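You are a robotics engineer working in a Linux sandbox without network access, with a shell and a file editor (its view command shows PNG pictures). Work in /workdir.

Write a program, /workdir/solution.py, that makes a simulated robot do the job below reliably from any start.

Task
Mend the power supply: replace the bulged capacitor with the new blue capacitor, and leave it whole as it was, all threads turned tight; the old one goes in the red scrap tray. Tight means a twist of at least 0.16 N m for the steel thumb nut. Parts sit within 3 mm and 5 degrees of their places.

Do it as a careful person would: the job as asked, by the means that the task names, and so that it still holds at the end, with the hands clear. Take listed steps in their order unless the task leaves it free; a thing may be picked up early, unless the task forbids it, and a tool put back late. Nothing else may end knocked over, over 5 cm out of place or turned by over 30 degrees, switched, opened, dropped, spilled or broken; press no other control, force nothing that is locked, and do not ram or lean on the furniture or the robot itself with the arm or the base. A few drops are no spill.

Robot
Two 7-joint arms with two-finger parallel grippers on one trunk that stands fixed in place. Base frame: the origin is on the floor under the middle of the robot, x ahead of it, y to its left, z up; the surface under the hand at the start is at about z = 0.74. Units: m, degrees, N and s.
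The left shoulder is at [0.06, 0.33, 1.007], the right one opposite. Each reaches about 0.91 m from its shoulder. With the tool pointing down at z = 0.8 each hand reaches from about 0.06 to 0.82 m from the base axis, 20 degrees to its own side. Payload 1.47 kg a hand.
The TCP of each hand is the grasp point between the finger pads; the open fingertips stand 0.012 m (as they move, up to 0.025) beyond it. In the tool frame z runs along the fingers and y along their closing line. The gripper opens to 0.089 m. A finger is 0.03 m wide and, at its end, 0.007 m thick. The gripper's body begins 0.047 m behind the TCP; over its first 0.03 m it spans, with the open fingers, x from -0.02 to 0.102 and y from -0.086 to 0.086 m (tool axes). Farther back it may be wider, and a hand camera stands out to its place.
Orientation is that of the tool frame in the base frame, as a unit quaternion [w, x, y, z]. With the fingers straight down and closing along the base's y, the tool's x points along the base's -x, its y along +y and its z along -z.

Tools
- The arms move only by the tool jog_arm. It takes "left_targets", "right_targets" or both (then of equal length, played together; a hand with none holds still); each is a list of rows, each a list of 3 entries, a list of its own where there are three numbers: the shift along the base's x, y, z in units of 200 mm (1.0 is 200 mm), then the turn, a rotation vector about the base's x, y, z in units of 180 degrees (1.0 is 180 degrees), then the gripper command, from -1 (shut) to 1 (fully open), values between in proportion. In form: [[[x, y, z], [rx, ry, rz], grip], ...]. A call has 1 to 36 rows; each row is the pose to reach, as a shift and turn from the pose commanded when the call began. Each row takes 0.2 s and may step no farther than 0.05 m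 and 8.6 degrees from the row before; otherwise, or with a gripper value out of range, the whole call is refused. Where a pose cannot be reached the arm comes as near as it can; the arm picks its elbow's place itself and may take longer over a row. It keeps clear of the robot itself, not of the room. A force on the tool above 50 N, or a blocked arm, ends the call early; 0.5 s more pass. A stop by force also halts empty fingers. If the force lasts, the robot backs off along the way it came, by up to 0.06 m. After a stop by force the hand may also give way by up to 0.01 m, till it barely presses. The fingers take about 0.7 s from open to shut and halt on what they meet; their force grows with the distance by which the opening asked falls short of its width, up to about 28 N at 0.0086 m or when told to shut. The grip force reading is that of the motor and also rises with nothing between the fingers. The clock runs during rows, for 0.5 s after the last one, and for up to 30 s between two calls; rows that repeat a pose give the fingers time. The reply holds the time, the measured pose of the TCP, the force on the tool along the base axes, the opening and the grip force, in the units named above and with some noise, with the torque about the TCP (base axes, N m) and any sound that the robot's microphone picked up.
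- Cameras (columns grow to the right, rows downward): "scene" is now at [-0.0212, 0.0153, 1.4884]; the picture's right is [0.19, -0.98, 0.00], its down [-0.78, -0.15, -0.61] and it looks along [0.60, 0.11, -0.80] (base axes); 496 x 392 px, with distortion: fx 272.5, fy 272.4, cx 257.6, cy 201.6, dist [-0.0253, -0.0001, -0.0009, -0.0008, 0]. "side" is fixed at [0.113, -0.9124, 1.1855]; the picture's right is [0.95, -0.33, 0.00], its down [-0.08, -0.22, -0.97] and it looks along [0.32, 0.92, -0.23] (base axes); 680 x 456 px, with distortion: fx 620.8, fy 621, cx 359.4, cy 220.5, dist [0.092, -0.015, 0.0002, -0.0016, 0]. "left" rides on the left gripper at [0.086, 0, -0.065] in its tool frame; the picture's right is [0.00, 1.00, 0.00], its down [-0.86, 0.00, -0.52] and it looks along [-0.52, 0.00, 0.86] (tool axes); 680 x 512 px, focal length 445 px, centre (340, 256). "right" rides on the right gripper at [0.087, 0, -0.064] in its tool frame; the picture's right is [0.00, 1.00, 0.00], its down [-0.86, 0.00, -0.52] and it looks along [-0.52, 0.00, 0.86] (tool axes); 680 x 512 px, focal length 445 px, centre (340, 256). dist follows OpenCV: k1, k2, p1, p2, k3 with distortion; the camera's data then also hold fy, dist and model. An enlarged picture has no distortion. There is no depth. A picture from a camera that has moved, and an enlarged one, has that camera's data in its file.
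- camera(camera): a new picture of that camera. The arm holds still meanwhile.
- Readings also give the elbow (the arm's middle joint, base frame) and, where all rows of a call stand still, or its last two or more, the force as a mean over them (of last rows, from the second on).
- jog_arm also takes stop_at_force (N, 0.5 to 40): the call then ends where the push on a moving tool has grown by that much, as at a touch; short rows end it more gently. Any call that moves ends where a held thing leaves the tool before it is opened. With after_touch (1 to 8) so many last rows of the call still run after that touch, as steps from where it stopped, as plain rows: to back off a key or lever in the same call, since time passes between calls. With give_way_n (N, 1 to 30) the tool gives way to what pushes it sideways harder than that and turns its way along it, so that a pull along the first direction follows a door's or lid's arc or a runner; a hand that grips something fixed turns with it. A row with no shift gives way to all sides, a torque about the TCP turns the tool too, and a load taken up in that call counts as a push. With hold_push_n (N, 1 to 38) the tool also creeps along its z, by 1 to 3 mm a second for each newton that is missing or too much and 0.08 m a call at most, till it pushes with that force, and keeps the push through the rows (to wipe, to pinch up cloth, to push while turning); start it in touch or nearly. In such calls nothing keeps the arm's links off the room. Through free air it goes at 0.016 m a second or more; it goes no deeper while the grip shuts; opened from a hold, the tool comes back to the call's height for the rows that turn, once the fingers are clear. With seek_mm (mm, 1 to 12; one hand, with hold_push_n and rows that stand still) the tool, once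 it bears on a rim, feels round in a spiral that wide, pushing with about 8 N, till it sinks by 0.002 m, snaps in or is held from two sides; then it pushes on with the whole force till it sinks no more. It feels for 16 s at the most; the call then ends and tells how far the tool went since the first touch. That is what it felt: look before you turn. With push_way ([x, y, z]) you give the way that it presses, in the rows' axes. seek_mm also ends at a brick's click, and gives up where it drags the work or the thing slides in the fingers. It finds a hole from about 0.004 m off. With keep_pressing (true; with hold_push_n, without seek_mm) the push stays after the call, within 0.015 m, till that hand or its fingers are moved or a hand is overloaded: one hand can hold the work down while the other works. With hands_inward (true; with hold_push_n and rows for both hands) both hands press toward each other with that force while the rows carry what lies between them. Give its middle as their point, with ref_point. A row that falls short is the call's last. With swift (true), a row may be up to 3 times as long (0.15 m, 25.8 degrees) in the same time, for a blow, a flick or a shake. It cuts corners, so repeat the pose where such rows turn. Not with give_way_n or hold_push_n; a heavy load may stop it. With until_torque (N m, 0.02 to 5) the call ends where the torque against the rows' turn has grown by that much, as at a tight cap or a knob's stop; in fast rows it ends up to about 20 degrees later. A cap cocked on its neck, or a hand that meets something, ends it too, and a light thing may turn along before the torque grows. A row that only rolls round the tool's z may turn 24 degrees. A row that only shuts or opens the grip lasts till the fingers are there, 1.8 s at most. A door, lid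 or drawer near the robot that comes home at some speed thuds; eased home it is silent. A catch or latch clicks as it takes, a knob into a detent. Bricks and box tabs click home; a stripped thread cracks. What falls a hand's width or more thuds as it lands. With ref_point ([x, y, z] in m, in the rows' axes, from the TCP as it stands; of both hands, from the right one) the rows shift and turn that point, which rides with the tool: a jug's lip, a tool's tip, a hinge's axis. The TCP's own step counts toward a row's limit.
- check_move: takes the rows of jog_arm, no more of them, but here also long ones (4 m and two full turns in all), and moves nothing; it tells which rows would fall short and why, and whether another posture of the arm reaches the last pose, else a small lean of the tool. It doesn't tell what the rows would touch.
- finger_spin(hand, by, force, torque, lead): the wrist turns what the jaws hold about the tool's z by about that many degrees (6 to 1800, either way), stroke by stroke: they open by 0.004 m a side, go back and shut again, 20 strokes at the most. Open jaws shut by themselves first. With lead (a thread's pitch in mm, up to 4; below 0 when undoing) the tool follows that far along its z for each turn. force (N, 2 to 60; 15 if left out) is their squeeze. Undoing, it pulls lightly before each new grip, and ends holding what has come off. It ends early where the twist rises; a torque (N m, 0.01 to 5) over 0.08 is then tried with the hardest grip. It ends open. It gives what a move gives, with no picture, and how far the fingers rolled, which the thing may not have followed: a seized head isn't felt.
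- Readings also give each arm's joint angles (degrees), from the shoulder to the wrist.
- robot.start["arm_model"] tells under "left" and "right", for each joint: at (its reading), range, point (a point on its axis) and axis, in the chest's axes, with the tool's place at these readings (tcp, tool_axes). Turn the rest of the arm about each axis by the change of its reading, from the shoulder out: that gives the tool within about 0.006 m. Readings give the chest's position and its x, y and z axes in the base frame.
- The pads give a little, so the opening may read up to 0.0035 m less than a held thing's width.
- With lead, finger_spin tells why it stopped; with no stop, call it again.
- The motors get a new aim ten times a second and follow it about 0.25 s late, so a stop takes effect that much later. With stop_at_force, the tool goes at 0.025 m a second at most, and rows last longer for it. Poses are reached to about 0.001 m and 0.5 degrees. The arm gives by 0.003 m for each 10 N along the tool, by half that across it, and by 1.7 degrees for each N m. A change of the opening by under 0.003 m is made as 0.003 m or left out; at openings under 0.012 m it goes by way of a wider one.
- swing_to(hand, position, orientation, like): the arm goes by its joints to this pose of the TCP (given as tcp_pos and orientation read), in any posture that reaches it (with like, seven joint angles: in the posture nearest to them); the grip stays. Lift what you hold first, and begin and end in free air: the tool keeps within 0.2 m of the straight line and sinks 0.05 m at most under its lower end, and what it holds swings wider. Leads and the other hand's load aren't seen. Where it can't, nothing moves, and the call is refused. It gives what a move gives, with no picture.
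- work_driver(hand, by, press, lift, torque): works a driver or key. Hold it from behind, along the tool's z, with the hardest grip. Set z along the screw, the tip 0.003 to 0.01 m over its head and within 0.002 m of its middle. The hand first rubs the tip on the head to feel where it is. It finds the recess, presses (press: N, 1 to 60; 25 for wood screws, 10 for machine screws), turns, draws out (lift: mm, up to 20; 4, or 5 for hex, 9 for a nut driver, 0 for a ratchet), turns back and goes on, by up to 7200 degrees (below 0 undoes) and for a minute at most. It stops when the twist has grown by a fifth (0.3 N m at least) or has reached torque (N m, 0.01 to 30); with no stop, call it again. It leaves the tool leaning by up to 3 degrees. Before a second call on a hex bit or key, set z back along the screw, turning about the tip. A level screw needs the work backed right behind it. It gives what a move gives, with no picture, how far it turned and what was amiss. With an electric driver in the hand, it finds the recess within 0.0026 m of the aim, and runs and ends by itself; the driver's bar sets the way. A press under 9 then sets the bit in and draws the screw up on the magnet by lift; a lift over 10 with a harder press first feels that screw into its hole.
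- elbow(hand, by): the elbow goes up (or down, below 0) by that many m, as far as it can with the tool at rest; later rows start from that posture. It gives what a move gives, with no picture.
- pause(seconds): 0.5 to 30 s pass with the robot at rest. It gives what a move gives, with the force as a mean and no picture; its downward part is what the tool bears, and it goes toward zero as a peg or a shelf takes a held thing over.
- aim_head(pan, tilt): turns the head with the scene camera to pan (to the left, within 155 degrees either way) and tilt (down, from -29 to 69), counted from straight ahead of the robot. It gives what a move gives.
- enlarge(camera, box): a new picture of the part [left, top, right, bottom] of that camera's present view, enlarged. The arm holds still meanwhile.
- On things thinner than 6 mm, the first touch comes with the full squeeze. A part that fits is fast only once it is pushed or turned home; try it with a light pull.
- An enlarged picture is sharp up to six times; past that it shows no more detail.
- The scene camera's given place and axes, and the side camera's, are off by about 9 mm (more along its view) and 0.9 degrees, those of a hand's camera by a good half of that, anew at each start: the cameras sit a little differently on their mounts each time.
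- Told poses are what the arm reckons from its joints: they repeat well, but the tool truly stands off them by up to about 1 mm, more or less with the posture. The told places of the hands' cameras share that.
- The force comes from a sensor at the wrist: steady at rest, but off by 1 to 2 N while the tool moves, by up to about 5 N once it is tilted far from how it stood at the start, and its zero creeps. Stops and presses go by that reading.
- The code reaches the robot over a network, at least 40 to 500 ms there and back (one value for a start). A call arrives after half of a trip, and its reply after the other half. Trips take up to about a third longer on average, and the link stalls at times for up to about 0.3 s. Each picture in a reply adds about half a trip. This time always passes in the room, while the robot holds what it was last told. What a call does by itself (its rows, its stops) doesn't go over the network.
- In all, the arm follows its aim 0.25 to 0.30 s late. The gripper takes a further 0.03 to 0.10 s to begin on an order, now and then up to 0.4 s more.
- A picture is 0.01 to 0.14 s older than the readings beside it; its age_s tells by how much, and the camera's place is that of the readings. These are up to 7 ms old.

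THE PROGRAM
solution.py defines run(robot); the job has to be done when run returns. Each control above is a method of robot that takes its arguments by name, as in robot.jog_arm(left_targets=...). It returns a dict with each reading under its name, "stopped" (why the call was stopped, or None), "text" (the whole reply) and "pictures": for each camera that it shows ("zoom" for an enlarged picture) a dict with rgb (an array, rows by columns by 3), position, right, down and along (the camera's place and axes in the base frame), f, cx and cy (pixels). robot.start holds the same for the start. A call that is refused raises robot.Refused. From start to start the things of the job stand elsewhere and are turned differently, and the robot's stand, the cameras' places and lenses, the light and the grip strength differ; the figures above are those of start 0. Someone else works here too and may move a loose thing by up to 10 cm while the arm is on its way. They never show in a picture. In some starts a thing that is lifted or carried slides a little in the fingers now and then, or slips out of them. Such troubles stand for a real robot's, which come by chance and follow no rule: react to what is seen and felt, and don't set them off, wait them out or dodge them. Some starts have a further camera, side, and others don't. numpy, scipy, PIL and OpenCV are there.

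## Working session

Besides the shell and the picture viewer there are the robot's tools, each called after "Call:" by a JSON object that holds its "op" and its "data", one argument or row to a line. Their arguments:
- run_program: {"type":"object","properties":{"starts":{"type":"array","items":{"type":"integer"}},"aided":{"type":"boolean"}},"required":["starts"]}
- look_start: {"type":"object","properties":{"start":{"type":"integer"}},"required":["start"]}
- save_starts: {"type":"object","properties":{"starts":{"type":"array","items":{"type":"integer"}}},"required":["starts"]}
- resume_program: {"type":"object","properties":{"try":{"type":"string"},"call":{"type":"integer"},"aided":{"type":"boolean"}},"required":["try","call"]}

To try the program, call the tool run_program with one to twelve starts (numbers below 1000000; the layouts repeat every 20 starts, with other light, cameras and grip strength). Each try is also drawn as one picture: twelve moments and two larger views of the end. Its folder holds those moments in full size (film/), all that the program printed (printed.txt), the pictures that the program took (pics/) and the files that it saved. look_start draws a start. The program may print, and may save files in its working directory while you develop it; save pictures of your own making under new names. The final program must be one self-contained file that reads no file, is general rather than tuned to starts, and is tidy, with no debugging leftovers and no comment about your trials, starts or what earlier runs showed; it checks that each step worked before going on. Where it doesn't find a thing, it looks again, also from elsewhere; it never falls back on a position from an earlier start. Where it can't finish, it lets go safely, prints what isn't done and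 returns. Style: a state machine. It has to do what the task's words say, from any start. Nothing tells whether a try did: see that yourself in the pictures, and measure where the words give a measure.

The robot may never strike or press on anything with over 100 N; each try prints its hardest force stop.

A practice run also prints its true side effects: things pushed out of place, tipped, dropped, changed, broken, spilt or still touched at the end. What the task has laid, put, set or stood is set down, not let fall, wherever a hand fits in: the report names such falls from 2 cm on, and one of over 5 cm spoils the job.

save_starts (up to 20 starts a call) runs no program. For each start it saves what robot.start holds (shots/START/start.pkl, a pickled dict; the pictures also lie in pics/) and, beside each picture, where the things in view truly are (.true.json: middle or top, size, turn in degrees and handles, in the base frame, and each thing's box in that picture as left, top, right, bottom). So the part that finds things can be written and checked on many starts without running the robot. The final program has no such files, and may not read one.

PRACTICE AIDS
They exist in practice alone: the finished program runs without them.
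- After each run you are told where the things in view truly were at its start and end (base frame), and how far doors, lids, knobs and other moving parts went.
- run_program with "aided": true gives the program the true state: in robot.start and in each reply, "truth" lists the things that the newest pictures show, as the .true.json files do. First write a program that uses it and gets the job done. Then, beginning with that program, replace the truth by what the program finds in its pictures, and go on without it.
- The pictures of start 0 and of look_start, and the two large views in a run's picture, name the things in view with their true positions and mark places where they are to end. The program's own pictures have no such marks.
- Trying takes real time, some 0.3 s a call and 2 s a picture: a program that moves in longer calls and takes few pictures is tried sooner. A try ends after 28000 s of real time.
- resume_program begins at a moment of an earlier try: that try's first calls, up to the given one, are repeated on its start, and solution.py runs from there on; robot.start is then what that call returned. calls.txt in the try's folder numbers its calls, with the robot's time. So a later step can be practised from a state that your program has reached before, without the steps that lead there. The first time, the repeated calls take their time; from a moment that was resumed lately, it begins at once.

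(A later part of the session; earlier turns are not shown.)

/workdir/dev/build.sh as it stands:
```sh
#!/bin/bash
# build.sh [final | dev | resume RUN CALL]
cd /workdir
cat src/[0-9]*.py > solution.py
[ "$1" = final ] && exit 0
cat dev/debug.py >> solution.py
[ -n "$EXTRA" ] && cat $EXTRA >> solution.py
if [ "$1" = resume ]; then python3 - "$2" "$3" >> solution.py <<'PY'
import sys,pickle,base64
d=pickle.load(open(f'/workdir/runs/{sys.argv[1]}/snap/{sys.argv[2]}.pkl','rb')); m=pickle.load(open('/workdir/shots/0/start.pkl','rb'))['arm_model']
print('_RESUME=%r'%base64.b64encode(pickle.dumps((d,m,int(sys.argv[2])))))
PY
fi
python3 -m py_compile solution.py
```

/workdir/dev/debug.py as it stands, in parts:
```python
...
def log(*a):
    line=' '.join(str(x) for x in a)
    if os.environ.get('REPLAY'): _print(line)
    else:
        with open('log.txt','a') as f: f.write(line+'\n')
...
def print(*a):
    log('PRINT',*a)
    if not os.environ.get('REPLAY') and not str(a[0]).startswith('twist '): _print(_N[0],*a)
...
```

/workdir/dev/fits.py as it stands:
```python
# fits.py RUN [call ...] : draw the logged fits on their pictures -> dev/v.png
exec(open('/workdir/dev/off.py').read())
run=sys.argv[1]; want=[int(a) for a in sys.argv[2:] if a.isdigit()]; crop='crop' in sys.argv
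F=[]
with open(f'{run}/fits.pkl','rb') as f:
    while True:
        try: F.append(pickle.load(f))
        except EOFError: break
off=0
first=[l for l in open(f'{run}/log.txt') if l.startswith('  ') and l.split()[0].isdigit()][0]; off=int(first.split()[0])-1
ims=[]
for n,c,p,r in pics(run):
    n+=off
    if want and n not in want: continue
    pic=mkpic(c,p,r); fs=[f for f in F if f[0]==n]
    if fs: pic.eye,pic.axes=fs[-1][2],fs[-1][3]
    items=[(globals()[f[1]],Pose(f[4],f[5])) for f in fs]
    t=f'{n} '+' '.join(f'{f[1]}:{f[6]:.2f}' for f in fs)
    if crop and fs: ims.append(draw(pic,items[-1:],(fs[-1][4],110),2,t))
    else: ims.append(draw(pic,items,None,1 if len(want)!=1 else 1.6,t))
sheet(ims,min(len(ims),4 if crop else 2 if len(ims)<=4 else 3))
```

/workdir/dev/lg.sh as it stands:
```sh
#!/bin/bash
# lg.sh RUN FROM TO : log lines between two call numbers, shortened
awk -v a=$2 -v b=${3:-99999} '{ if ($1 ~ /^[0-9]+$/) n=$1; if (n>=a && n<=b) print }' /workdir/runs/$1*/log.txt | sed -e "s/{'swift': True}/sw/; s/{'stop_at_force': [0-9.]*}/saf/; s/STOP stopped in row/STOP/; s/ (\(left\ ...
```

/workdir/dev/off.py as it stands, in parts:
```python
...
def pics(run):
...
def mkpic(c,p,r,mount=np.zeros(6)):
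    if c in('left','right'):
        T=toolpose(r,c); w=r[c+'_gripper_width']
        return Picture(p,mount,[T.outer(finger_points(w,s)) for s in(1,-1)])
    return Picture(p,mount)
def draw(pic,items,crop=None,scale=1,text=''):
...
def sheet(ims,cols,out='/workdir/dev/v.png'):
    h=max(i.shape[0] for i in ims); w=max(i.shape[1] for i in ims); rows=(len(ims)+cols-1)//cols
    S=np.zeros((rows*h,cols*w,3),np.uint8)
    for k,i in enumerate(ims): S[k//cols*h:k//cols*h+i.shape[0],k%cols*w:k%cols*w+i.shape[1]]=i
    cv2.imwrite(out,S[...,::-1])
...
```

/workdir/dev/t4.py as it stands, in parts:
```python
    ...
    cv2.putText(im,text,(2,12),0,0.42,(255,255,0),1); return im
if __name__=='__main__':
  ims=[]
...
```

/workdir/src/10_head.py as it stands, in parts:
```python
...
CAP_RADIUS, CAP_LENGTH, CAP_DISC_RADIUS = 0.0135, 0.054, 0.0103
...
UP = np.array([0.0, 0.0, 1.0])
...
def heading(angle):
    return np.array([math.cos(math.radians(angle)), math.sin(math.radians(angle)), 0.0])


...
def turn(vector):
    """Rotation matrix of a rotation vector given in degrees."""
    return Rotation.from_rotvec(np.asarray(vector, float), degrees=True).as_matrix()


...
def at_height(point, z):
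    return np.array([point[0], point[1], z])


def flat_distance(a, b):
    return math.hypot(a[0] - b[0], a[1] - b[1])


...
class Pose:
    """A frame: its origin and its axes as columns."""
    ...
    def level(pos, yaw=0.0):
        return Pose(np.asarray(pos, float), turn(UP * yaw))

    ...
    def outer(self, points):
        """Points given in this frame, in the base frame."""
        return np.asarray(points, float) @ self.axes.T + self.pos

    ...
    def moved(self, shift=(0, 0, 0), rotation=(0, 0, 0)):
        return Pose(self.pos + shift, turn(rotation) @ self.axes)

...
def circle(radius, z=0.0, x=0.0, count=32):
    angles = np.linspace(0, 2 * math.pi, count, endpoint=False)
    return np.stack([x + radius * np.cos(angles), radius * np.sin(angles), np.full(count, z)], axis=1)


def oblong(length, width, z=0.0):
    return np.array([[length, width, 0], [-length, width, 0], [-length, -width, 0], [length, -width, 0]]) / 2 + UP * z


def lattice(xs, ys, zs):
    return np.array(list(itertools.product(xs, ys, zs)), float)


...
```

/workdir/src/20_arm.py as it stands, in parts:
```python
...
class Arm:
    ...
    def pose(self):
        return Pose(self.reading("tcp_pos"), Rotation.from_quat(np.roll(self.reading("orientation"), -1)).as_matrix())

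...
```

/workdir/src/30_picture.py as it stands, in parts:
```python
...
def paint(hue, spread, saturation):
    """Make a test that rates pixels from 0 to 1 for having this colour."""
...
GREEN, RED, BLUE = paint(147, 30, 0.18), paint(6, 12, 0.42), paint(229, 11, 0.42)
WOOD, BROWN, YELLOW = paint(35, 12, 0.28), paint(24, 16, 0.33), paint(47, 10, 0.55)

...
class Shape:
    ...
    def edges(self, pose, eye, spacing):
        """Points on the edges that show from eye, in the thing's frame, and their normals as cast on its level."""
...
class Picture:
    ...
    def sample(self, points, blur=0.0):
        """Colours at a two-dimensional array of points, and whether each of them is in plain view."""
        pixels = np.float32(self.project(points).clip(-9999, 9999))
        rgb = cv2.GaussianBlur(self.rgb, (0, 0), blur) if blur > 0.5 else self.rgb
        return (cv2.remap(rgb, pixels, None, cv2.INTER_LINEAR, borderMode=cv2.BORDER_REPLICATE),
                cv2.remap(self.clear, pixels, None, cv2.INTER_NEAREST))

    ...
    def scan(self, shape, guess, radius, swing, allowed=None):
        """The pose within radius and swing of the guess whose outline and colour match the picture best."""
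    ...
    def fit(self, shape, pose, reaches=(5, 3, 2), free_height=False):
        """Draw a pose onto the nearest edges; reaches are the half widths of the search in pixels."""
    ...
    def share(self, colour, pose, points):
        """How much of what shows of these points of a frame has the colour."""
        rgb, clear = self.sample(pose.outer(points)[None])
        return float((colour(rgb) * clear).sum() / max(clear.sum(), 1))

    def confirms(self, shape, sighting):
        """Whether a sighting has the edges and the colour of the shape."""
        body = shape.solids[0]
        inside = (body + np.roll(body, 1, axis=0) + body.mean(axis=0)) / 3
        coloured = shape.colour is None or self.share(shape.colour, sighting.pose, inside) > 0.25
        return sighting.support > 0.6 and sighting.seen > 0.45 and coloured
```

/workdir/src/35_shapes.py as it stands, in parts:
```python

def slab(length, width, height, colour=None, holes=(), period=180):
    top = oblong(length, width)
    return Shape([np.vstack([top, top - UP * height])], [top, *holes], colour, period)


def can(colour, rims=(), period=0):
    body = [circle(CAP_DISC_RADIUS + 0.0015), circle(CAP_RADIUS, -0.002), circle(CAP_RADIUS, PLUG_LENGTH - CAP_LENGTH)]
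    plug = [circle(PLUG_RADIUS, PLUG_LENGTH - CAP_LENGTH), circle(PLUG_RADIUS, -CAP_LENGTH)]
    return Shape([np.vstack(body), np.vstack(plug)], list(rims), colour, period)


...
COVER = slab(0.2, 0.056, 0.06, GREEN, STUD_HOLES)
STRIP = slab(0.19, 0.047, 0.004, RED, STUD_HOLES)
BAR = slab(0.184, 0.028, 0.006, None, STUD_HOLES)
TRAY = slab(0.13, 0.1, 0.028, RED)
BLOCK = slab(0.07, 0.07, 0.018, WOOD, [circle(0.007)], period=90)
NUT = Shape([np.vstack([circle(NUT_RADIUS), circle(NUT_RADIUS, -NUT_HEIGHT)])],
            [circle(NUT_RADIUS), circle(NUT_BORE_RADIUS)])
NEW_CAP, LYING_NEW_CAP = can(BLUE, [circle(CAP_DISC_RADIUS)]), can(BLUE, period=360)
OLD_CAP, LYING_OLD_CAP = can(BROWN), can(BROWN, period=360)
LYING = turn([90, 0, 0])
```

View /workdir/dev/v.png

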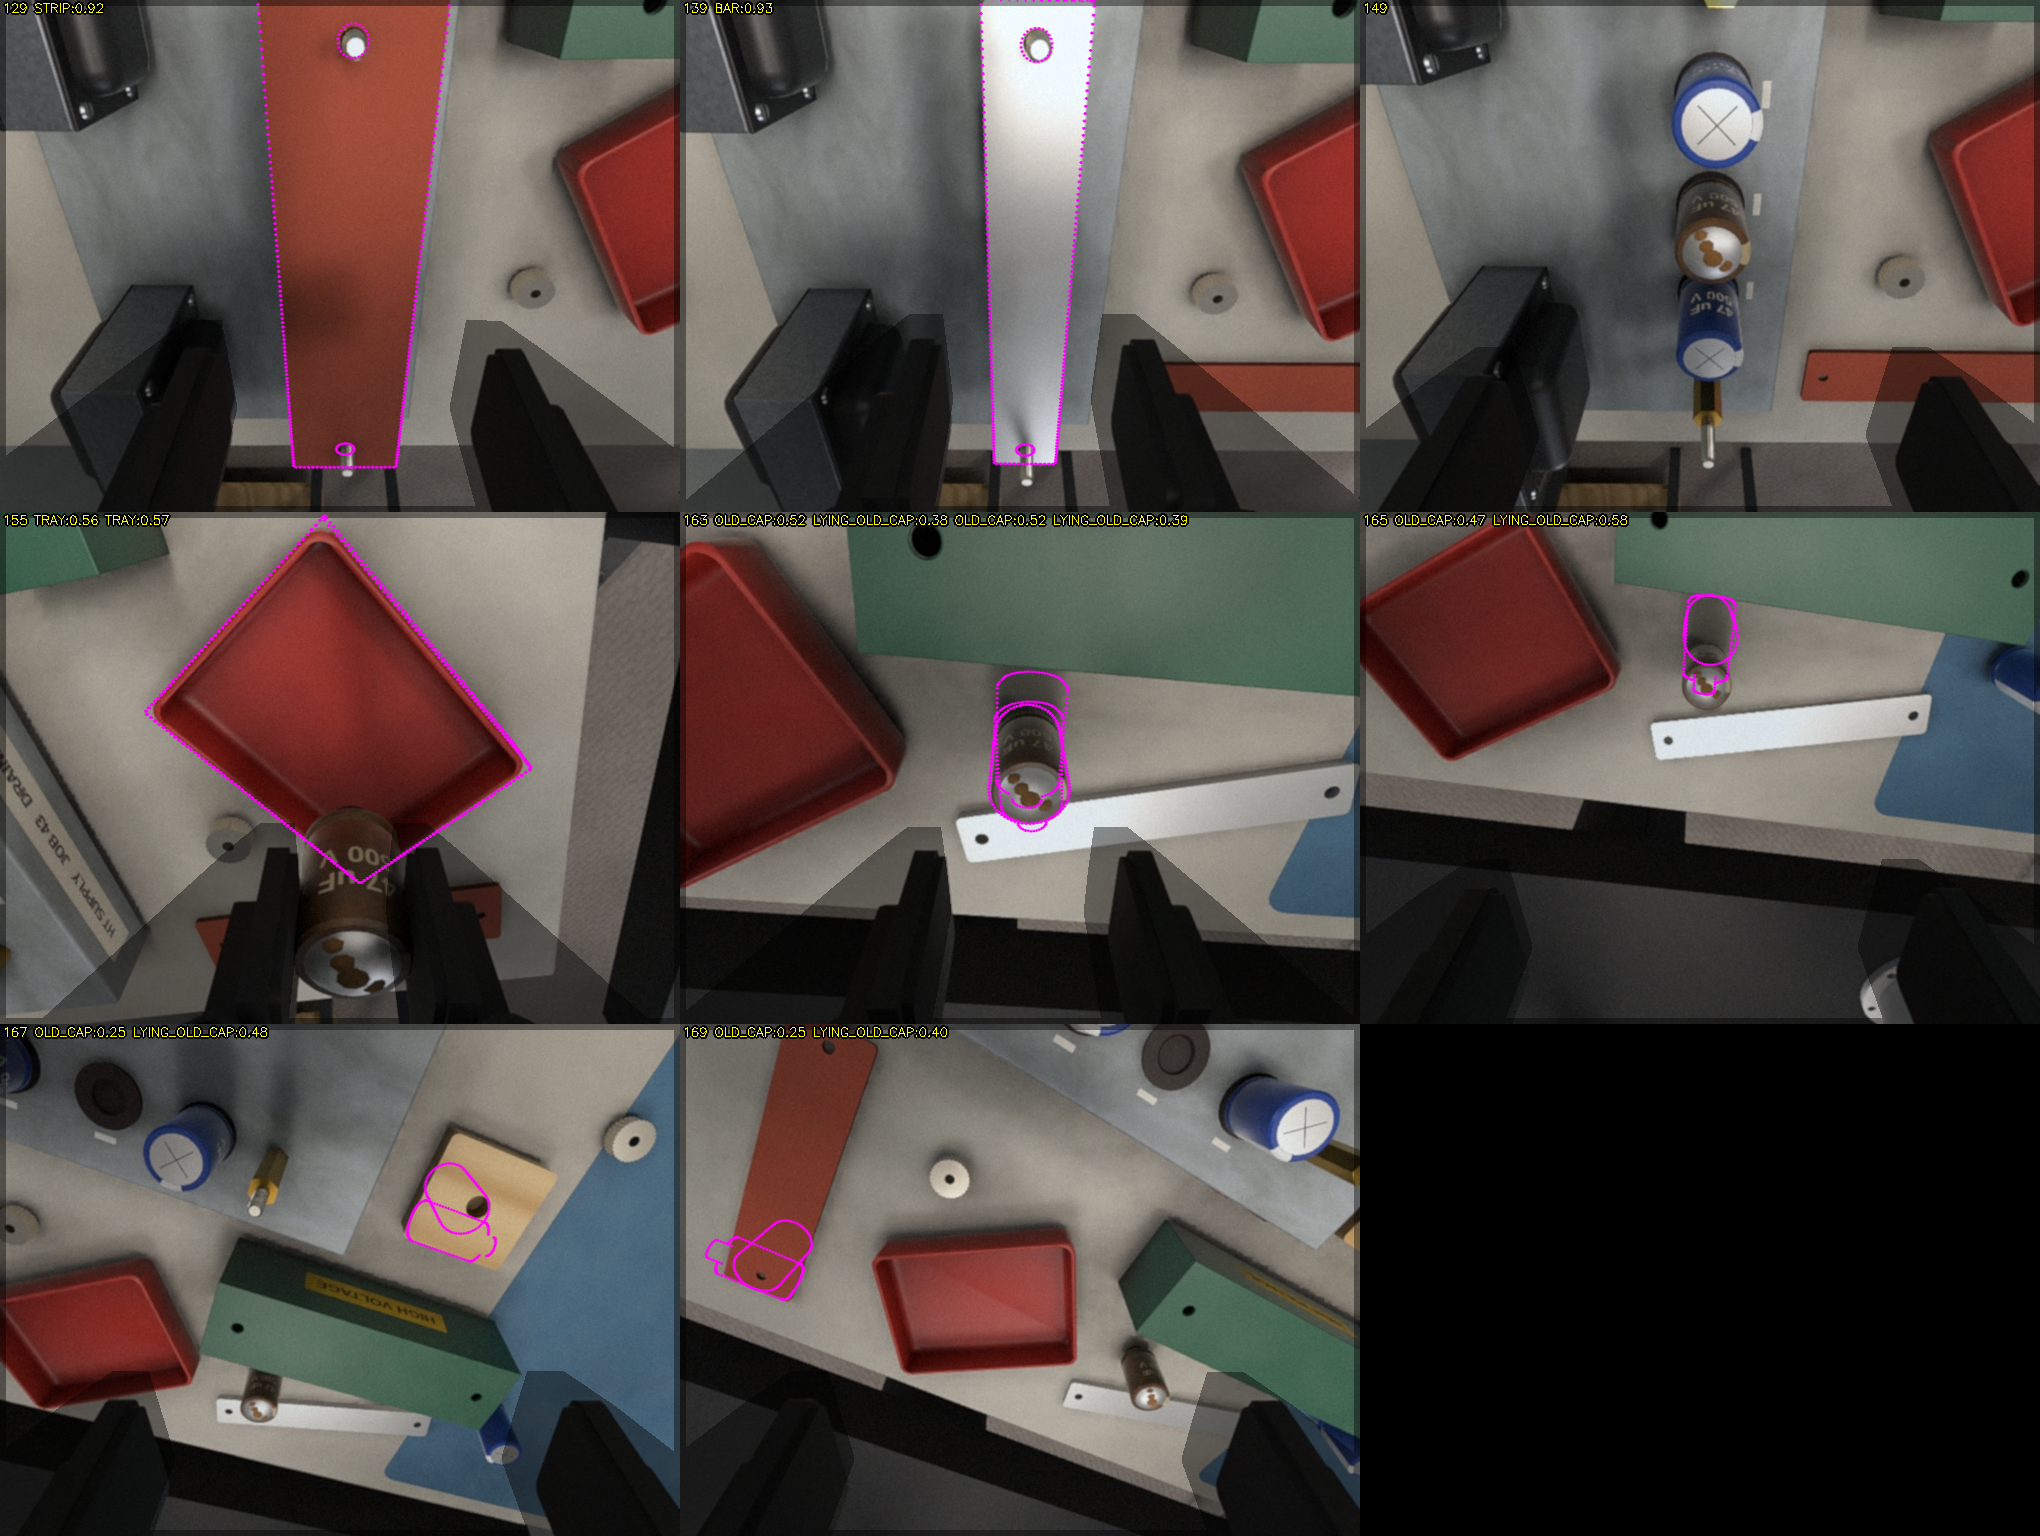

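```bash
cd /workdir && cat >> dev/off.py <<'E'
def mounts(run):
    f=sorted(glob.glob(f'{run}/snap/*.pkl'),key=lambda s:int(os.path.basename(s)[:-4]))
    d=pickle.load(open(f[-1],'rb')); return {'left':d['arms'][0][1],'right':d['arms'][1][1]},d
def offset(run):
    return int([l for l in open(f'{run}/log.txt') if l.startswith('  ') and l.split()[0].isdigit()][0].split()[0])-1
def cpics(run):
    M,_=mounts(run); o=offset(run)
    return {n+o:(mkpic(c,p,r,M.get(c,np.zeros(6))),r,c) for n,c,p,r in pics(run)}
E
cat > dev/t8.py <<'E'
exec(open('/workdir/dev/off.py').read())
P=cpics('runs/016_start1')
for L,W,H,zt in [(.13,.1,.028,.768),(.128,.098,.028,.768),(.127,.097,.028,.768),(.126,.096,.028,.768),(.128,.098,.027,.767),(.129,.099,.027,.767),(.127,.097,.027,.767)]:
    sh=slab(L,W,H,RED); out=[]
    for n in (155,165,167,169,171):
        s=P[n][0].fit(sh,Pose.level([.3576,.0726,zt],-56.8),free_height=False); out.append(round(s.support,2))
    print(L,W,H,out)
ims=[]
pic=P[169][0]; s=pic.fit(TRAY,Pose.level([.3576,.0726,.768],-56.8)); ims.append(draw(pic,[(TRAY,s.pose)],(s.pose.pos,125),2.6))
pic=P[163][0]; s=pic.fit(OLD_CAP,Pose.level([.3672,-.0566,.794])); ims.append(draw(pic,[(OLD_CAP,s.pose)],(s.pose.pos-UP*.02,80),4)); print(s.support,s.pose.pos)
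pic=P[149][0]; s=pic.fit(NEW_CAP,Pose.level([.545,.112,.838])); ims.append(draw(pic,[(NEW_CAP,s.pose)],(s.pose.pos-UP*.02,80),4)); print(s.support,s.pose.pos)
pic=P[46][0]; s=pic.fit(LYING_NEW_CAP,Pose(np.array([0.4376,-0.0838,0.7535]),turn(UP*-135)@LYING));s=pic.fit(LYING_NEW_CAP,pic.scan(LYING_NEW_CAP,s.pose,.05,180)); ims.append(draw(pic,[(LYING_NEW_CAP,s.pose)],(s.pose.outer([0,0,-.02]),80),4)); print(s.support,s.pose.pos)
sheet(ims,2)
E
python3 dev/t8.py
```

```text
0.13 0.1 0.028 [0.56, 0.52, 0.56, 0.77, 0.9]
0.128 0.098 0.028 [0.72, 0.6, 0.73, 0.67, 0.85]
0.127 0.097 0.028 [0.6, 0.83, 0.65, 0.82, 0.94]
0.126 0.096 0.028 [0.76, 0.83, 0.8, 0.76, 0.84]
0.128 0.098 0.027 [0.57, 0.69, 0.67, 0.66, 0.92]
0.129 0.099 0.027 [0.76, 0.87, 0.64, 0.77, 0.81]
0.127 0.097 0.027 [0.81, 0.76, 0.61, 0.76, 0.89]
0.5499981934169553 [ 0.3692 -0.0572  0.794 ]
0.7163069275603897 [0.5452 0.1108 0.838 ]
0.8543557387131911 [ 0.4291 -0.083   0.7535]
```

View /workdir/dev/v.png

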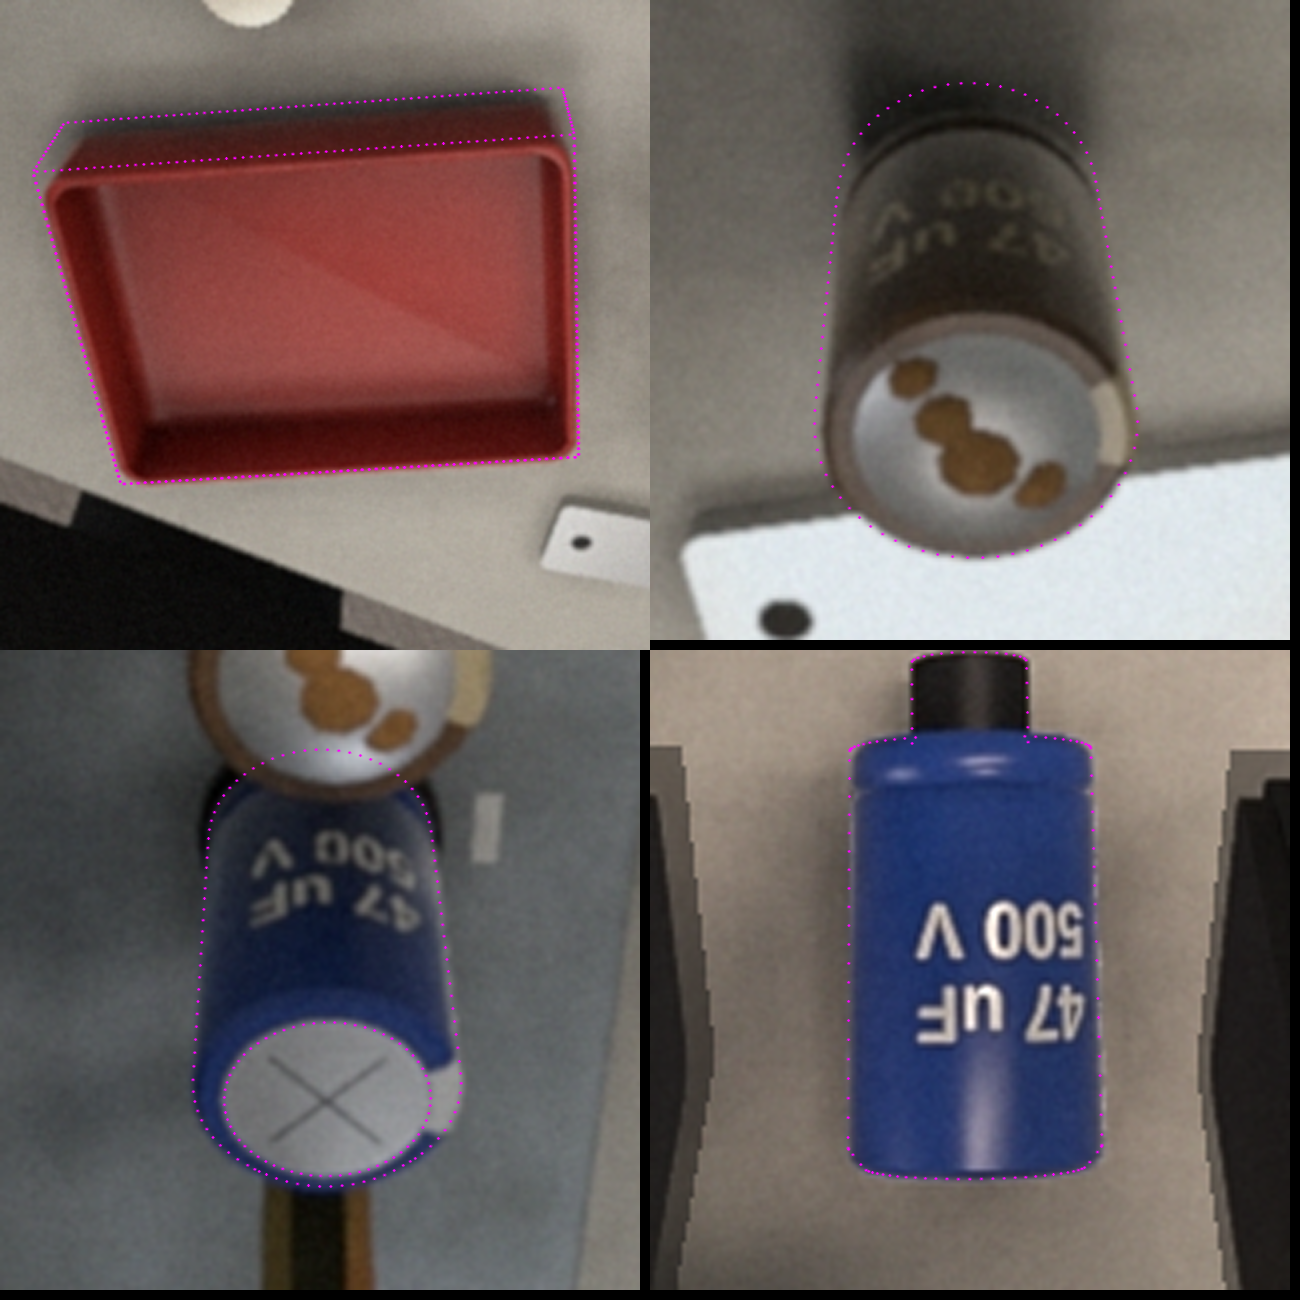

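```bash
cd /workdir && cat > dev/ed.py <<'E'
# tiny editor: from ed import *; f('60'); rep(a,b); between(a,b,new); save()
import glob
_S={}; _cur=[None]
def f(n):
    p=glob.glob(f'/workdir/src/{n}*.py')[0] if n[0].isdigit() else '/workdir/'+n; _cur[0]=p; _S.setdefault(p,open(p).read())
def rep(a,b,count=1):
    s=_S[_cur[0]]; assert s.count(a)==count,(a,s.count(a)); _S[_cur[0]]=s.replace(a,b)
def between(a,b,new):
    s=_S[_cur[0]]; assert s.count(a)==1,(a,s.count(a)); i=s.index(a); j=s.index(b,i+len(a)) if b else len(s); _S[_cur[0]]=s[:i]+new+s[j:]
def save():
    for p,s in _S.items(): open(p,'w').write(s)
E
PYTHONPATH=dev python3 - <<'E'
from ed import *
f('10')
between("def oblong(","def lattice(",'''def oblong(length, width, z=0.0, corner=0.0):
    """The outline of a level rectangle, with its corners cut back by corner."""
    points = [[x * (length / 2 - corner * cut), y * (width / 2 - corner * (1 - cut)), z]
              for x, y in ((1, 1), (-1, 1), (-1, -1), (1, -1)) for cut in ((0, 1)[::x * y] if corner else (0,))]
    return np.array(points)


''')
f('35')
rep("""def slab(length, width, height, colour=None, holes=(), period=180):
    top = oblong(length, width)""","""def slab(length, width, height, colour=None, holes=(), period=180, corner=0.0):
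    top = oblong(length, width, corner=corner)""")
rep("TRAY = slab(0.13, 0.1, 0.028, RED)","TRAY = slab(0.1265, 0.0965, 0.028, RED, corner=0.003)")
rep("can(BROWN), can(BROWN, period=360)","can(BROWN, [circle(CAP_DISC_RADIUS)]), can(BROWN, period=360)")
f('30')
rep("paint(24, 16, 0.33)","paint(24, 16, 0.2)")
save()
E
cat > dev/t8.py <<'E'
exec(open('/workdir/dev/off.py').read())
P=cpics('runs/016_start1')
for n in (155,165,167,169,171):
    s=P[n][0].fit(TRAY,Pose.level([.3576,.0726,.768],-56.8)); print(n,round(s.support,2),end=' ')
for n in (163,165,167,169,171):
    pic=P[n][0]; s=pic.fit(OLD_CAP,pic.scan(OLD_CAP,Pose.level([.3672,-.0566,.794]),.13,0)); body=OLD_CAP.solids[0]; inside = (body + np.roll(body, 1, axis=0) + body.mean(axis=0)) / 3
    print(n,round(s.support,2),s.pose.pos,pic.share(BROWN,s.pose,inside))
E
python3 dev/t8.py; dev/build.sh resume 016_start1 147
```

```text
155 0.71 165 0.79 167 0.53 169 0.76 171 0.93 163 0.59 [ 0.3693 -0.0573  0.794 ] 0.2689874470233917
165 0.38 [ 0.3904 -0.0538  0.794 ] 0.002728482009842992
167 0.58 [ 0.3713 -0.0569  0.794 ] 0.49464336037635803
169 0.71 [ 0.3699 -0.0541  0.794 ] 0.630199134349823
171 0.84 [ 0.3668 -0.0548  0.794 ] 0.69342440366745
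```

Call:
{"op": "resume_program", "data": {
  "try": "016_start1",
  "call": 147,
  "aided": true
}}

```text
start 1: the program ran to its end; ended at 597 s after 120 calls; force stops 0; side effects: none; picture: runs/017_start1/film.png
truly, at the start (base frame, m): green capacitor cover middle [0.545, 0.065, 0.821], turned -90.0 degrees; blue capacitor middle [0.623, -0.18, 0.753], turned -31.0 degrees; steel thumb nut middle [0.545, 0.147, 0.858], turned -90.0 degrees; steel thumb nut middle [0.545, -0.017, 0.858], turned -90.0 degrees; red scrap tray top [0.358, 0.073, 0.744], turned -57.0 degrees; red scrap tray middle [0.358, 0.073, 0.754], turned -57.0 degrees; power supply chassis middle [0.59, 0.065, 0.8], turned -90.0 degrees; small plywood block middle [0.55, -0.14, 0.749], turned -90.0 degrees
truly, at the end (base frame, m): aluminium clamp bar middle [0.329, -0.119, 0.743], turned -75.0 degrees; red insulating strip middle [0.379, 0.219, 0.742], turned 0.0 degrees; green capacitor cover middle [0.441, -0.106, 0.77], turned -90.0 degrees; blue capacitor middle [0.545, 0.112, 0.811], turned -90.0 degrees; blue capacitor middle [0.367, -0.057, 0.767], turned 15.0 degrees; blue capacitor middle [0.544, 0.02, 0.811], turned -90.0 degrees; steel thumb nut middle [0.429, 0.131, 0.747], turned -81.0 degrees; steel thumb nut middle [0.617, -0.206, 0.747], turned -118.0 degrees; bulged capacitor middle [0.359, 0.073, 0.771], turned -100.0 degrees; red scrap tray top [0.358, 0.073, 0.744], turned -57.0 degrees
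167 plug_in: the new capacitor does not sit well in the fingers
202 search: the new capacitor is nowhere to be seen
232 search: the new capacitor is nowhere to be seen
253 fetch: no hand can get at the new capacitor
256 fetch: no hand can get at the new capacitor
259 fetch: no hand can get at the new capacitor
262 fetch: no hand can get at the new capacitor
265 fetch: no hand can get at the new capacitor
267 Not done: the new capacitor is not in its place; the cover is not in its place; the insulating strip is not in its place; the clamp bar is not in its place; the left thumb nut is not in its place; the right thumb nut is not in its place; the left thumb nut is not known to be tight; the right thumb nut is not known to be tight
```

```bash
cd /workdir && dev/lg.sh 017 154 178; python3 dev/fits.py runs/017_start1 $(grep " camera" runs/017_start1/log.txt | awk '$1>=158 && $1<=176 {print $1}' | head -4)
```

```text
 154 t=396.1 l n=11 d=[-189.6 7.4 14.8] r=10.1 p=[0.3553 0.0717 0.8777] y=79.9 l=[-0.1 -0.1] F=[-0.4, -0.6, -0.4] Tz=0.01 w=0.0268 g=27.6 J7=-61 
 155 camera 'left'
 fit TRAY pic155 [0.3579 0.0734 0.768 ] yaw=-55.19 sup=0.55 seen=0.98 ok=False
 fit TRAY pic155 [0.3596 0.0722 0.768 ] yaw=-56.91 sup=0.74 seen=0.99 ok=True
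 156 t=398.1 l n=2 d=[ 3.6 -0.1 -55. ] r=0.1 p=[0.359 0.0719 0.8224] y=79.9 l=[-0.1 -0.1] F=[-0.2, -0.8, 0.0] Tz=0.01 w=0.0268 g=27.7 J7=-59 
 157 t=401.0 l n=13 d=[ 0.1 0. -31. ] r=0.1 saf p=[0.3598 0.0723 0.7982] y=79.9 l=[-0.1 -0.1] F=[0.2, -0.7, 0.3] Tz=0.01 w=0.0268 g=27.6 J7=-58 STOP 9
 158 t=402.0 l n=1 d=[0. 0. 0.] r=0.0 p=[0.3598 0.0723 0.7982] y=79.9 l=[-0.1 -0.1] F=[0.0, -0.8, 0.3] Tz=0.0 w=0.0324 g=0.1 J7=-58 
 159 t=402.8 l n=1 d=[0. 0. 0.] r=0.0 p=[0.3598 0.0723 0.7982] y=79.9 l=[-0.1 -0.1] F=[0.1, -0.8, 0.3] Tz=0.0 w=0.0404 g=0.0 J7=-58 
 160 t=404.3 l n=4 d=[-0. 0. 52.] r=0.0 p=[0.3593 0.0724 0.8506] y=79.9 l=[-0.1 -0.1] F=[-0.1, -0.3, 0.0] Tz=-0.01 w=0.0404 g=0.2 J7=-60 
== fetch new capacitor (call 160, t=404)
 161 t=406.7 l n=8 d=[ 32.4 -316.3 8.4] r=19.8 sw p=[ 0.3917 -0.2441 0.8576] y=60.4 l=[0.1 0.2] F=[-0.2, -0.8, -0.4] Tz=-0.01 w=0.0404 g=0.2 J7=-52 
 162 camera 'left'
 fit NEW_CAP pic162 [ 0.3929 -0.2439 0.794 ] yaw=150.03 sup=0.66 seen=1.00 ok=True
 fit LYING_NEW_CAP pic162 [ 0.3862 -0.2558 0.7535] yaw=-27.90 sup=0.45 seen=1.00 ok=False
 163 t=412.1 l n=12 d=[ 1.1 0.1 -64.5] r=11.7 saf p=[ 0.393 -0.244 0.7941] y=48.7 l=[-0. 0.1] F=[-0.1, -0.6, -0.4] Tz=0.0 w=0.0404 g=0.1 J7=-62 
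 164 t=413.1 l n=1 d=[0. 0. 0.] r=0.0 p=[ 0.393 -0.244 0.7943] y=48.7 l=[-0. 0.1] F=[-0.2, -0.6, 0.0] Tz=0.0 w=0.0268 g=28.2 J7=-62 
 165 t=414.6 l n=4 d=[ 0. 0. 30.] r=0.0 p=[ 0.3931 -0.2439 0.824 ] y=48.7 l=[-0. 0.1] F=[0.0, -0.8, -0.7] Tz=0.0 w=0.0268 g=27.7 J7=-63 
== plug_in new capacitor (call 165, t=415)
 166 t=418.5 l n=16 d=[152.7 308.6 76.3] r=41.6 p=[0.5457 0.0641 0.9012] y=90.0 l=[ 0.3 -0. ] F=[-0.1, -0.5, 0.5] Tz=-0.01 w=0.0268 g=27.3 J7=-59 
 167 camera 'left'
 fit NEW_CAP pic167 [0.5467 0.0627 0.9009] yaw=179.86 sup=0.56 seen=0.64 ok=False
PRINT plug_in: the new capacitor does not sit well in the fingers
== recover new capacitor (call 167, t=418)
 168 t=419.7 l n=2 d=[ 0. 0. 20.] r=0.0 p=[0.5454 0.065 0.9203] y=90.0 l=[-0.1 0.1] F=[0.0, -0.9, -0.6] Tz=0.0 w=0.0268 g=28.5 J7=-59 
== park new capacitor (call 168, t=420)
 169 t=424.8 l n=20 d=[-178.9 -121.1 -101.1] r=105.1 p=[ 0.3674 -0.0563 0.8193] y=-164.9 l=[-0.1 -0.1] F=[0.0, -0.6, 0.0] Tz=0.0 w=0.0268 g=27.9 J7=70 
 170 t=427.9 l n=13 d=[ -0.1 -0. -31. ] r=0.0 saf p=[ 0.367 -0.0569 0.7943] y=-164.9 l=[-0.1 -0.1] F=[0.0, -0.5, 0.3] Tz=0.01 w=0.0268 g=27.4 J7=71 STOP 10
 171 t=428.9 l n=1 d=[0. 0. 0.] r=0.0 p=[ 0.3669 -0.0568 0.7942] y=-164.9 l=[-0.1 -0.1] F=[-0.2, -0.5, -0.1] Tz=0.02 w=0.0324 g=0.0 J7=71 
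 172 t=430.0 l n=1 d=[0. 0. 0.] r=0.0 p=[ 0.367 -0.0569 0.7943] y=-164.9 l=[-0.1 -0.1] F=[-0.2, -0.4, 0.0] Tz=0.01 w=0.0404 g=0.1 J7=71 
 173 t=431.4 l n=4 d=[-0.1 0.1 52. ] r=0.0 p=[ 0.3663 -0.0566 0.8462] y=-164.9 l=[-0.1 -0.1] F=[-0.2, -0.4, -0.4] Tz=0.0 w=0.0404 g=0.0 J7=69 
== fetch new capacitor (call 173, t=431)
 174 t=432.2 l n=1 d=[ 0.2 0.3 12.7] r=0.2 sw p=[ 0.3664 -0.0563 0.8587] y=-164.9 l=[-0.1 -0.1] F=[-0.1, -0.6, -0.3] Tz=0.0 w=0.0404 g=0.1 J7=69 
 175 camera 'left'
 fit NEW_CAP pic175 [ 0.37 -0.0561 0.794 ] yaw=-74.97 sup=0.39 seen=1.00 ok=False
 fit LYING_NEW_CAP pic175 [ 0.3828 -0.053 0.7535] yaw=107.46 sup=0.38 seen=1.00 ok=False
 fit NEW_CAP pic175 [ 0.3656 -0.0579 0.794 ] yaw=-74.97 sup=0.50 seen=1.00 ok=False
 fit LYING_NEW_CAP pic175 [ 0.3828 -0.053 0.7535] yaw=107.46 sup=0.38 seen=1.00 ok=False
== search new capacitor (call 175, t=432)
 176 t=435.0 l n=3 d=[ 0.1 -0. 101.2] r=6.6 sw p=[ 0.3665 -0.0563 0.9598] y=-171.7 l=[0.1 0.2] F=[-0.1, -1.4, -0.5] Tz=0.02 w=0.0888 g=0.0 J7=61 
 177 camera 'left'
 fit NEW_CAP pic177 [ 0.3901 -0.0539 0.794 ] yaw=-74.97 sup=0.35 seen=1.00 ok=False
 fit LYING_NEW_CAP pic177 [0.3531 0.0927 0.7535] yaw=92.82 sup=0.43 seen=1.00 ok=False
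 178 t=438.1 l n=5 d=[170.1 -0. 0.1] r=12.6 sw p=[ 0.5373 -0.0562 0.9599] y=-159.0 l=[ 0.2 -0.1] F=[0.0, -0.8, 0.0] Tz=0.0 w=0.0888 g=0.1 J7=62 
```

View /workdir/dev/v.png

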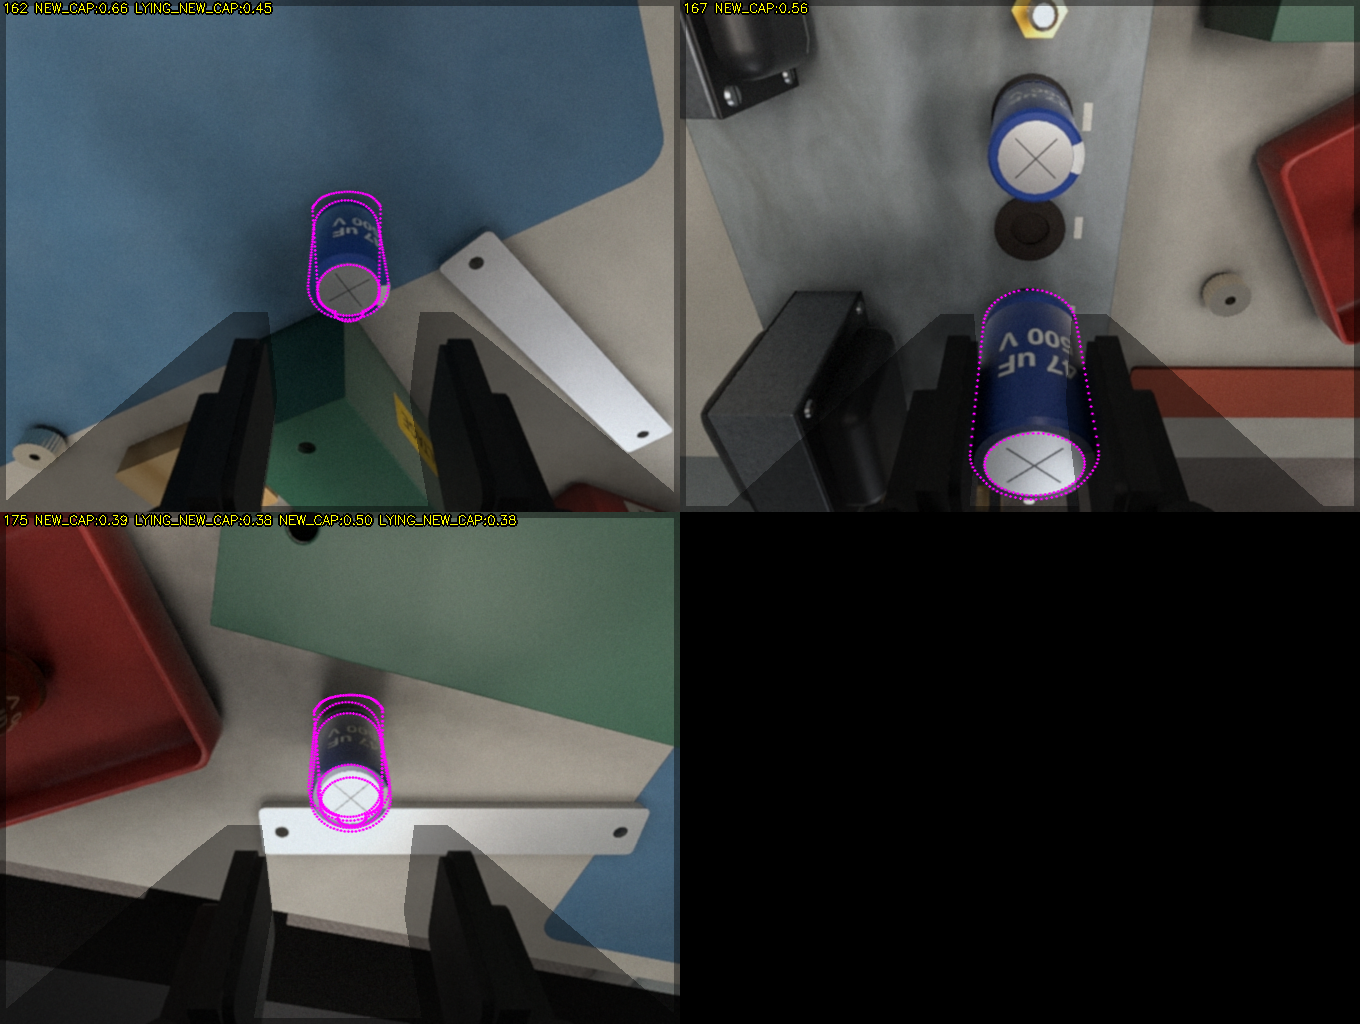

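```bash
cd /workdir && cat > dev/ev.py <<'E'
# ev.py RUN[:SNAPRUN] ... : detection statistics on pictures with truth
exec(open('/workdir/dev/off.py').read())
from multiprocessing import Pool
def truth_pose(t):
    n=t['name']; c=np.array(t['centre'],float); y=t['yaw']
    if 'capacitor' in n and 'cover' not in n:
        if c[2]>.78: return None
        new='blue' in n
        if t['tilt']>60: ax=turn(UP*(y-90))@LYING; return (LYING_NEW_CAP if new else LYING_OLD_CAP),Pose(at_height(c+ax[:,2]*CAP_LENGTH/2,c[2]),ax)
        return (NEW_CAP if new else OLD_CAP),Pose.level(c+UP*.027,y-90)
    for key,sh,h in(('cover',COVER,.06),('strip',STRIP,.004),('bar',BAR,.006),('nut',NUT,.014),('tray',TRAY,.028),('block',BLOCK,.018)):
        if key in n and c[2]<.74+h/2+.002: return sh,Pose.level(at_height(c,.74+h),y)
NAMES={id(v):k for k,v in list(globals().items()) if isinstance(v,Shape)}
def cases(run):
    for n,(pic,r,c) in cpics(run).items():
        if c not in('left','right'): continue
        T=[x for x in (truth_pose(t) for t in r['truth'] or [] if 'centre' in t) if x]
        for sh,pose in T:
            pts,_=sh.edges(pose,pic.eye,.003)
            if pic.sample(pose.outer(pts)[None])[1].mean()>.7 and np.linalg.norm(pose.pos-pic.eye)<.38: yield run,n,pic,sh,pose
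def colour(pic,sh,pose):
    body=sh.solids[0]; inside=(body+np.roll(body,1,axis=0)+body.mean(axis=0))/3
    return pic.share(sh.colour,pose,inside) if sh.colour else 1
def one(k):
    run,n,pic,sh,pose=C[k]; rng=np.random.default_rng(k)
    loc=pic.fit(sh,pic.scan(sh,pose,.006,4))
    g=pose.moved(heading(rng.uniform(0,360))*.07,UP*rng.uniform(-30,30))
    p=pic.scan(sh,g,.13,180); wide=pic.fit(sh,pic.scan(sh,p,.02,8))
    far=lambda pl:np.linalg.norm((pl-pose.pos)[...,:2],axis=-1)>.06
    p=pic.scan(sh,g,.13,180,far); fal=pic.fit(sh,pic.scan(sh,p,.005,8))
    return run,n,NAMES[id(sh)],loc.support,colour(pic,sh,loc.pose),flat_distance(loc.pose.pos,pose.pos)*1e3,flat_distance(wide.pose.pos,pose.pos)*1e3,wide.support,fal.support,colour(pic,sh,fal.pose),fal.seen,pic.confirms(sh,loc),pic.confirms(sh,fal),fal.pose.pos
if __name__=='__main__':
    only=[a for a in sys.argv[1:] if a.isupper()]
    C=[c for run in sys.argv[1:] if not run.isupper() for c in cases(glob.glob(f'runs/{run}*')[0]) if not only or NAMES[id(c[3])] in only]
    cv2.setNumThreads(1)
    with Pool(2) as P: R=P.map(one,range(len(C)))
    pickle.dump(R,open('dev/ev.pkl','wb'))
    q=lambda v:np.quantile(v,[0,.1,.5,.9,1]).round(2)
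    for nm in sorted({r[2] for r in R}):
        S=[r for r in R if r[2]==nm]; col=lambda i:np.array([r[i] for r in S],float)
        print(f'{nm} n={len(S)} sup {q(col(3))} col {q(col(4))} err {q(col(5))} ok {col(11).mean():.2f} | wide right {(col(6)<6).mean():.2f} | false sup {q(col(8))} ok {col(12).mean():.2f}')
E
time python3 dev/ev.py 016 017
```

```text
BAR n=32 sup [0.69 0.72 0.82 0.88 0.92] col [1. 1. 1. 1. 1.] err [0.74 0.89 1.5  1.86 1.98] ok 1.00 | wide right 0.91 | false sup [0.21 0.24 0.48 0.6  0.68] ok 0.09
BLOCK n=35 sup [0.81 0.83 0.91 0.95 0.97] col [0.92 0.96 1.   1.   1.  ] err [0.39 1.12 1.85 2.61 2.83] ok 1.00 | wide right 1.00 | false sup [0.2  0.23 0.41 0.57 0.74] ok 0.00
COVER n=30 sup [0.84 0.85 0.94 0.97 1.  ] col [0.03 0.18 0.36 0.63 0.68] err [0.47 0.77 1.13 1.74 1.86] ok 0.73 | wide right 1.00 | false sup [0.41 0.52 0.56 0.7  0.74] ok 0.30
LYING_NEW_CAP n=4 sup [0.41 0.53 0.81 0.93 0.97] col [0.21 0.27 0.45 0.71 0.81] err [0.58 0.66 1.27 4.48 5.67] ok 0.75 | wide right 0.50 | false sup [0.43 0.44 0.56 0.65 0.65] ok 0.50
NEW_CAP n=37 sup [0.37 0.61 0.78 0.86 0.89] col [0.   0.01 0.26 0.62 0.63] err [0.87 1.   1.67 2.64 3.43] ok 0.54 | wide right 0.81 | false sup [0.1  0.19 0.25 0.65 0.81] ok 0.00
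NUT n=45 sup [0.55 0.76 0.83 0.91 0.94] col [1. 1. 1. 1. 1.] err [0.58 0.89 1.6  2.23 3.17] ok 0.98 | wide right 1.00 | false sup [0.19 0.3  0.41 0.59 0.67] ok 0.07
OLD_CAP n=48 sup [0.5  0.57 0.69 0.8  0.88] col [0.23 0.46 0.67 0.79 0.83] err [0.48 2.12 3.68 5.51 7.6 ] ok 0.81 | wide right 0.83 | false sup [0.11 0.18 0.25 0.45 0.83] ok 0.00
STRIP n=11 sup [0.77 0.78 0.89 0.95 0.96] col [1. 1. 1. 1. 1.] err [1.32 1.4  1.93 2.54 2.59] ok 1.00 | wide right 1.00 | false sup [0.47 0.48 0.71 0.74 0.74] ok 0.73
TRAY n=32 sup [0.56 0.61 0.77 0.88 0.95] col [0.86 0.87 1.   1.   1.  ] err [0.38 0.63 2.09 3.29 3.78] ok 0.91 | wide right 1.00 | false sup [0.18 0.21 0.31 0.43 0.51] ok 0.00
real	2m5.489s
user	3m54.222s
sys	0m1.138s
```

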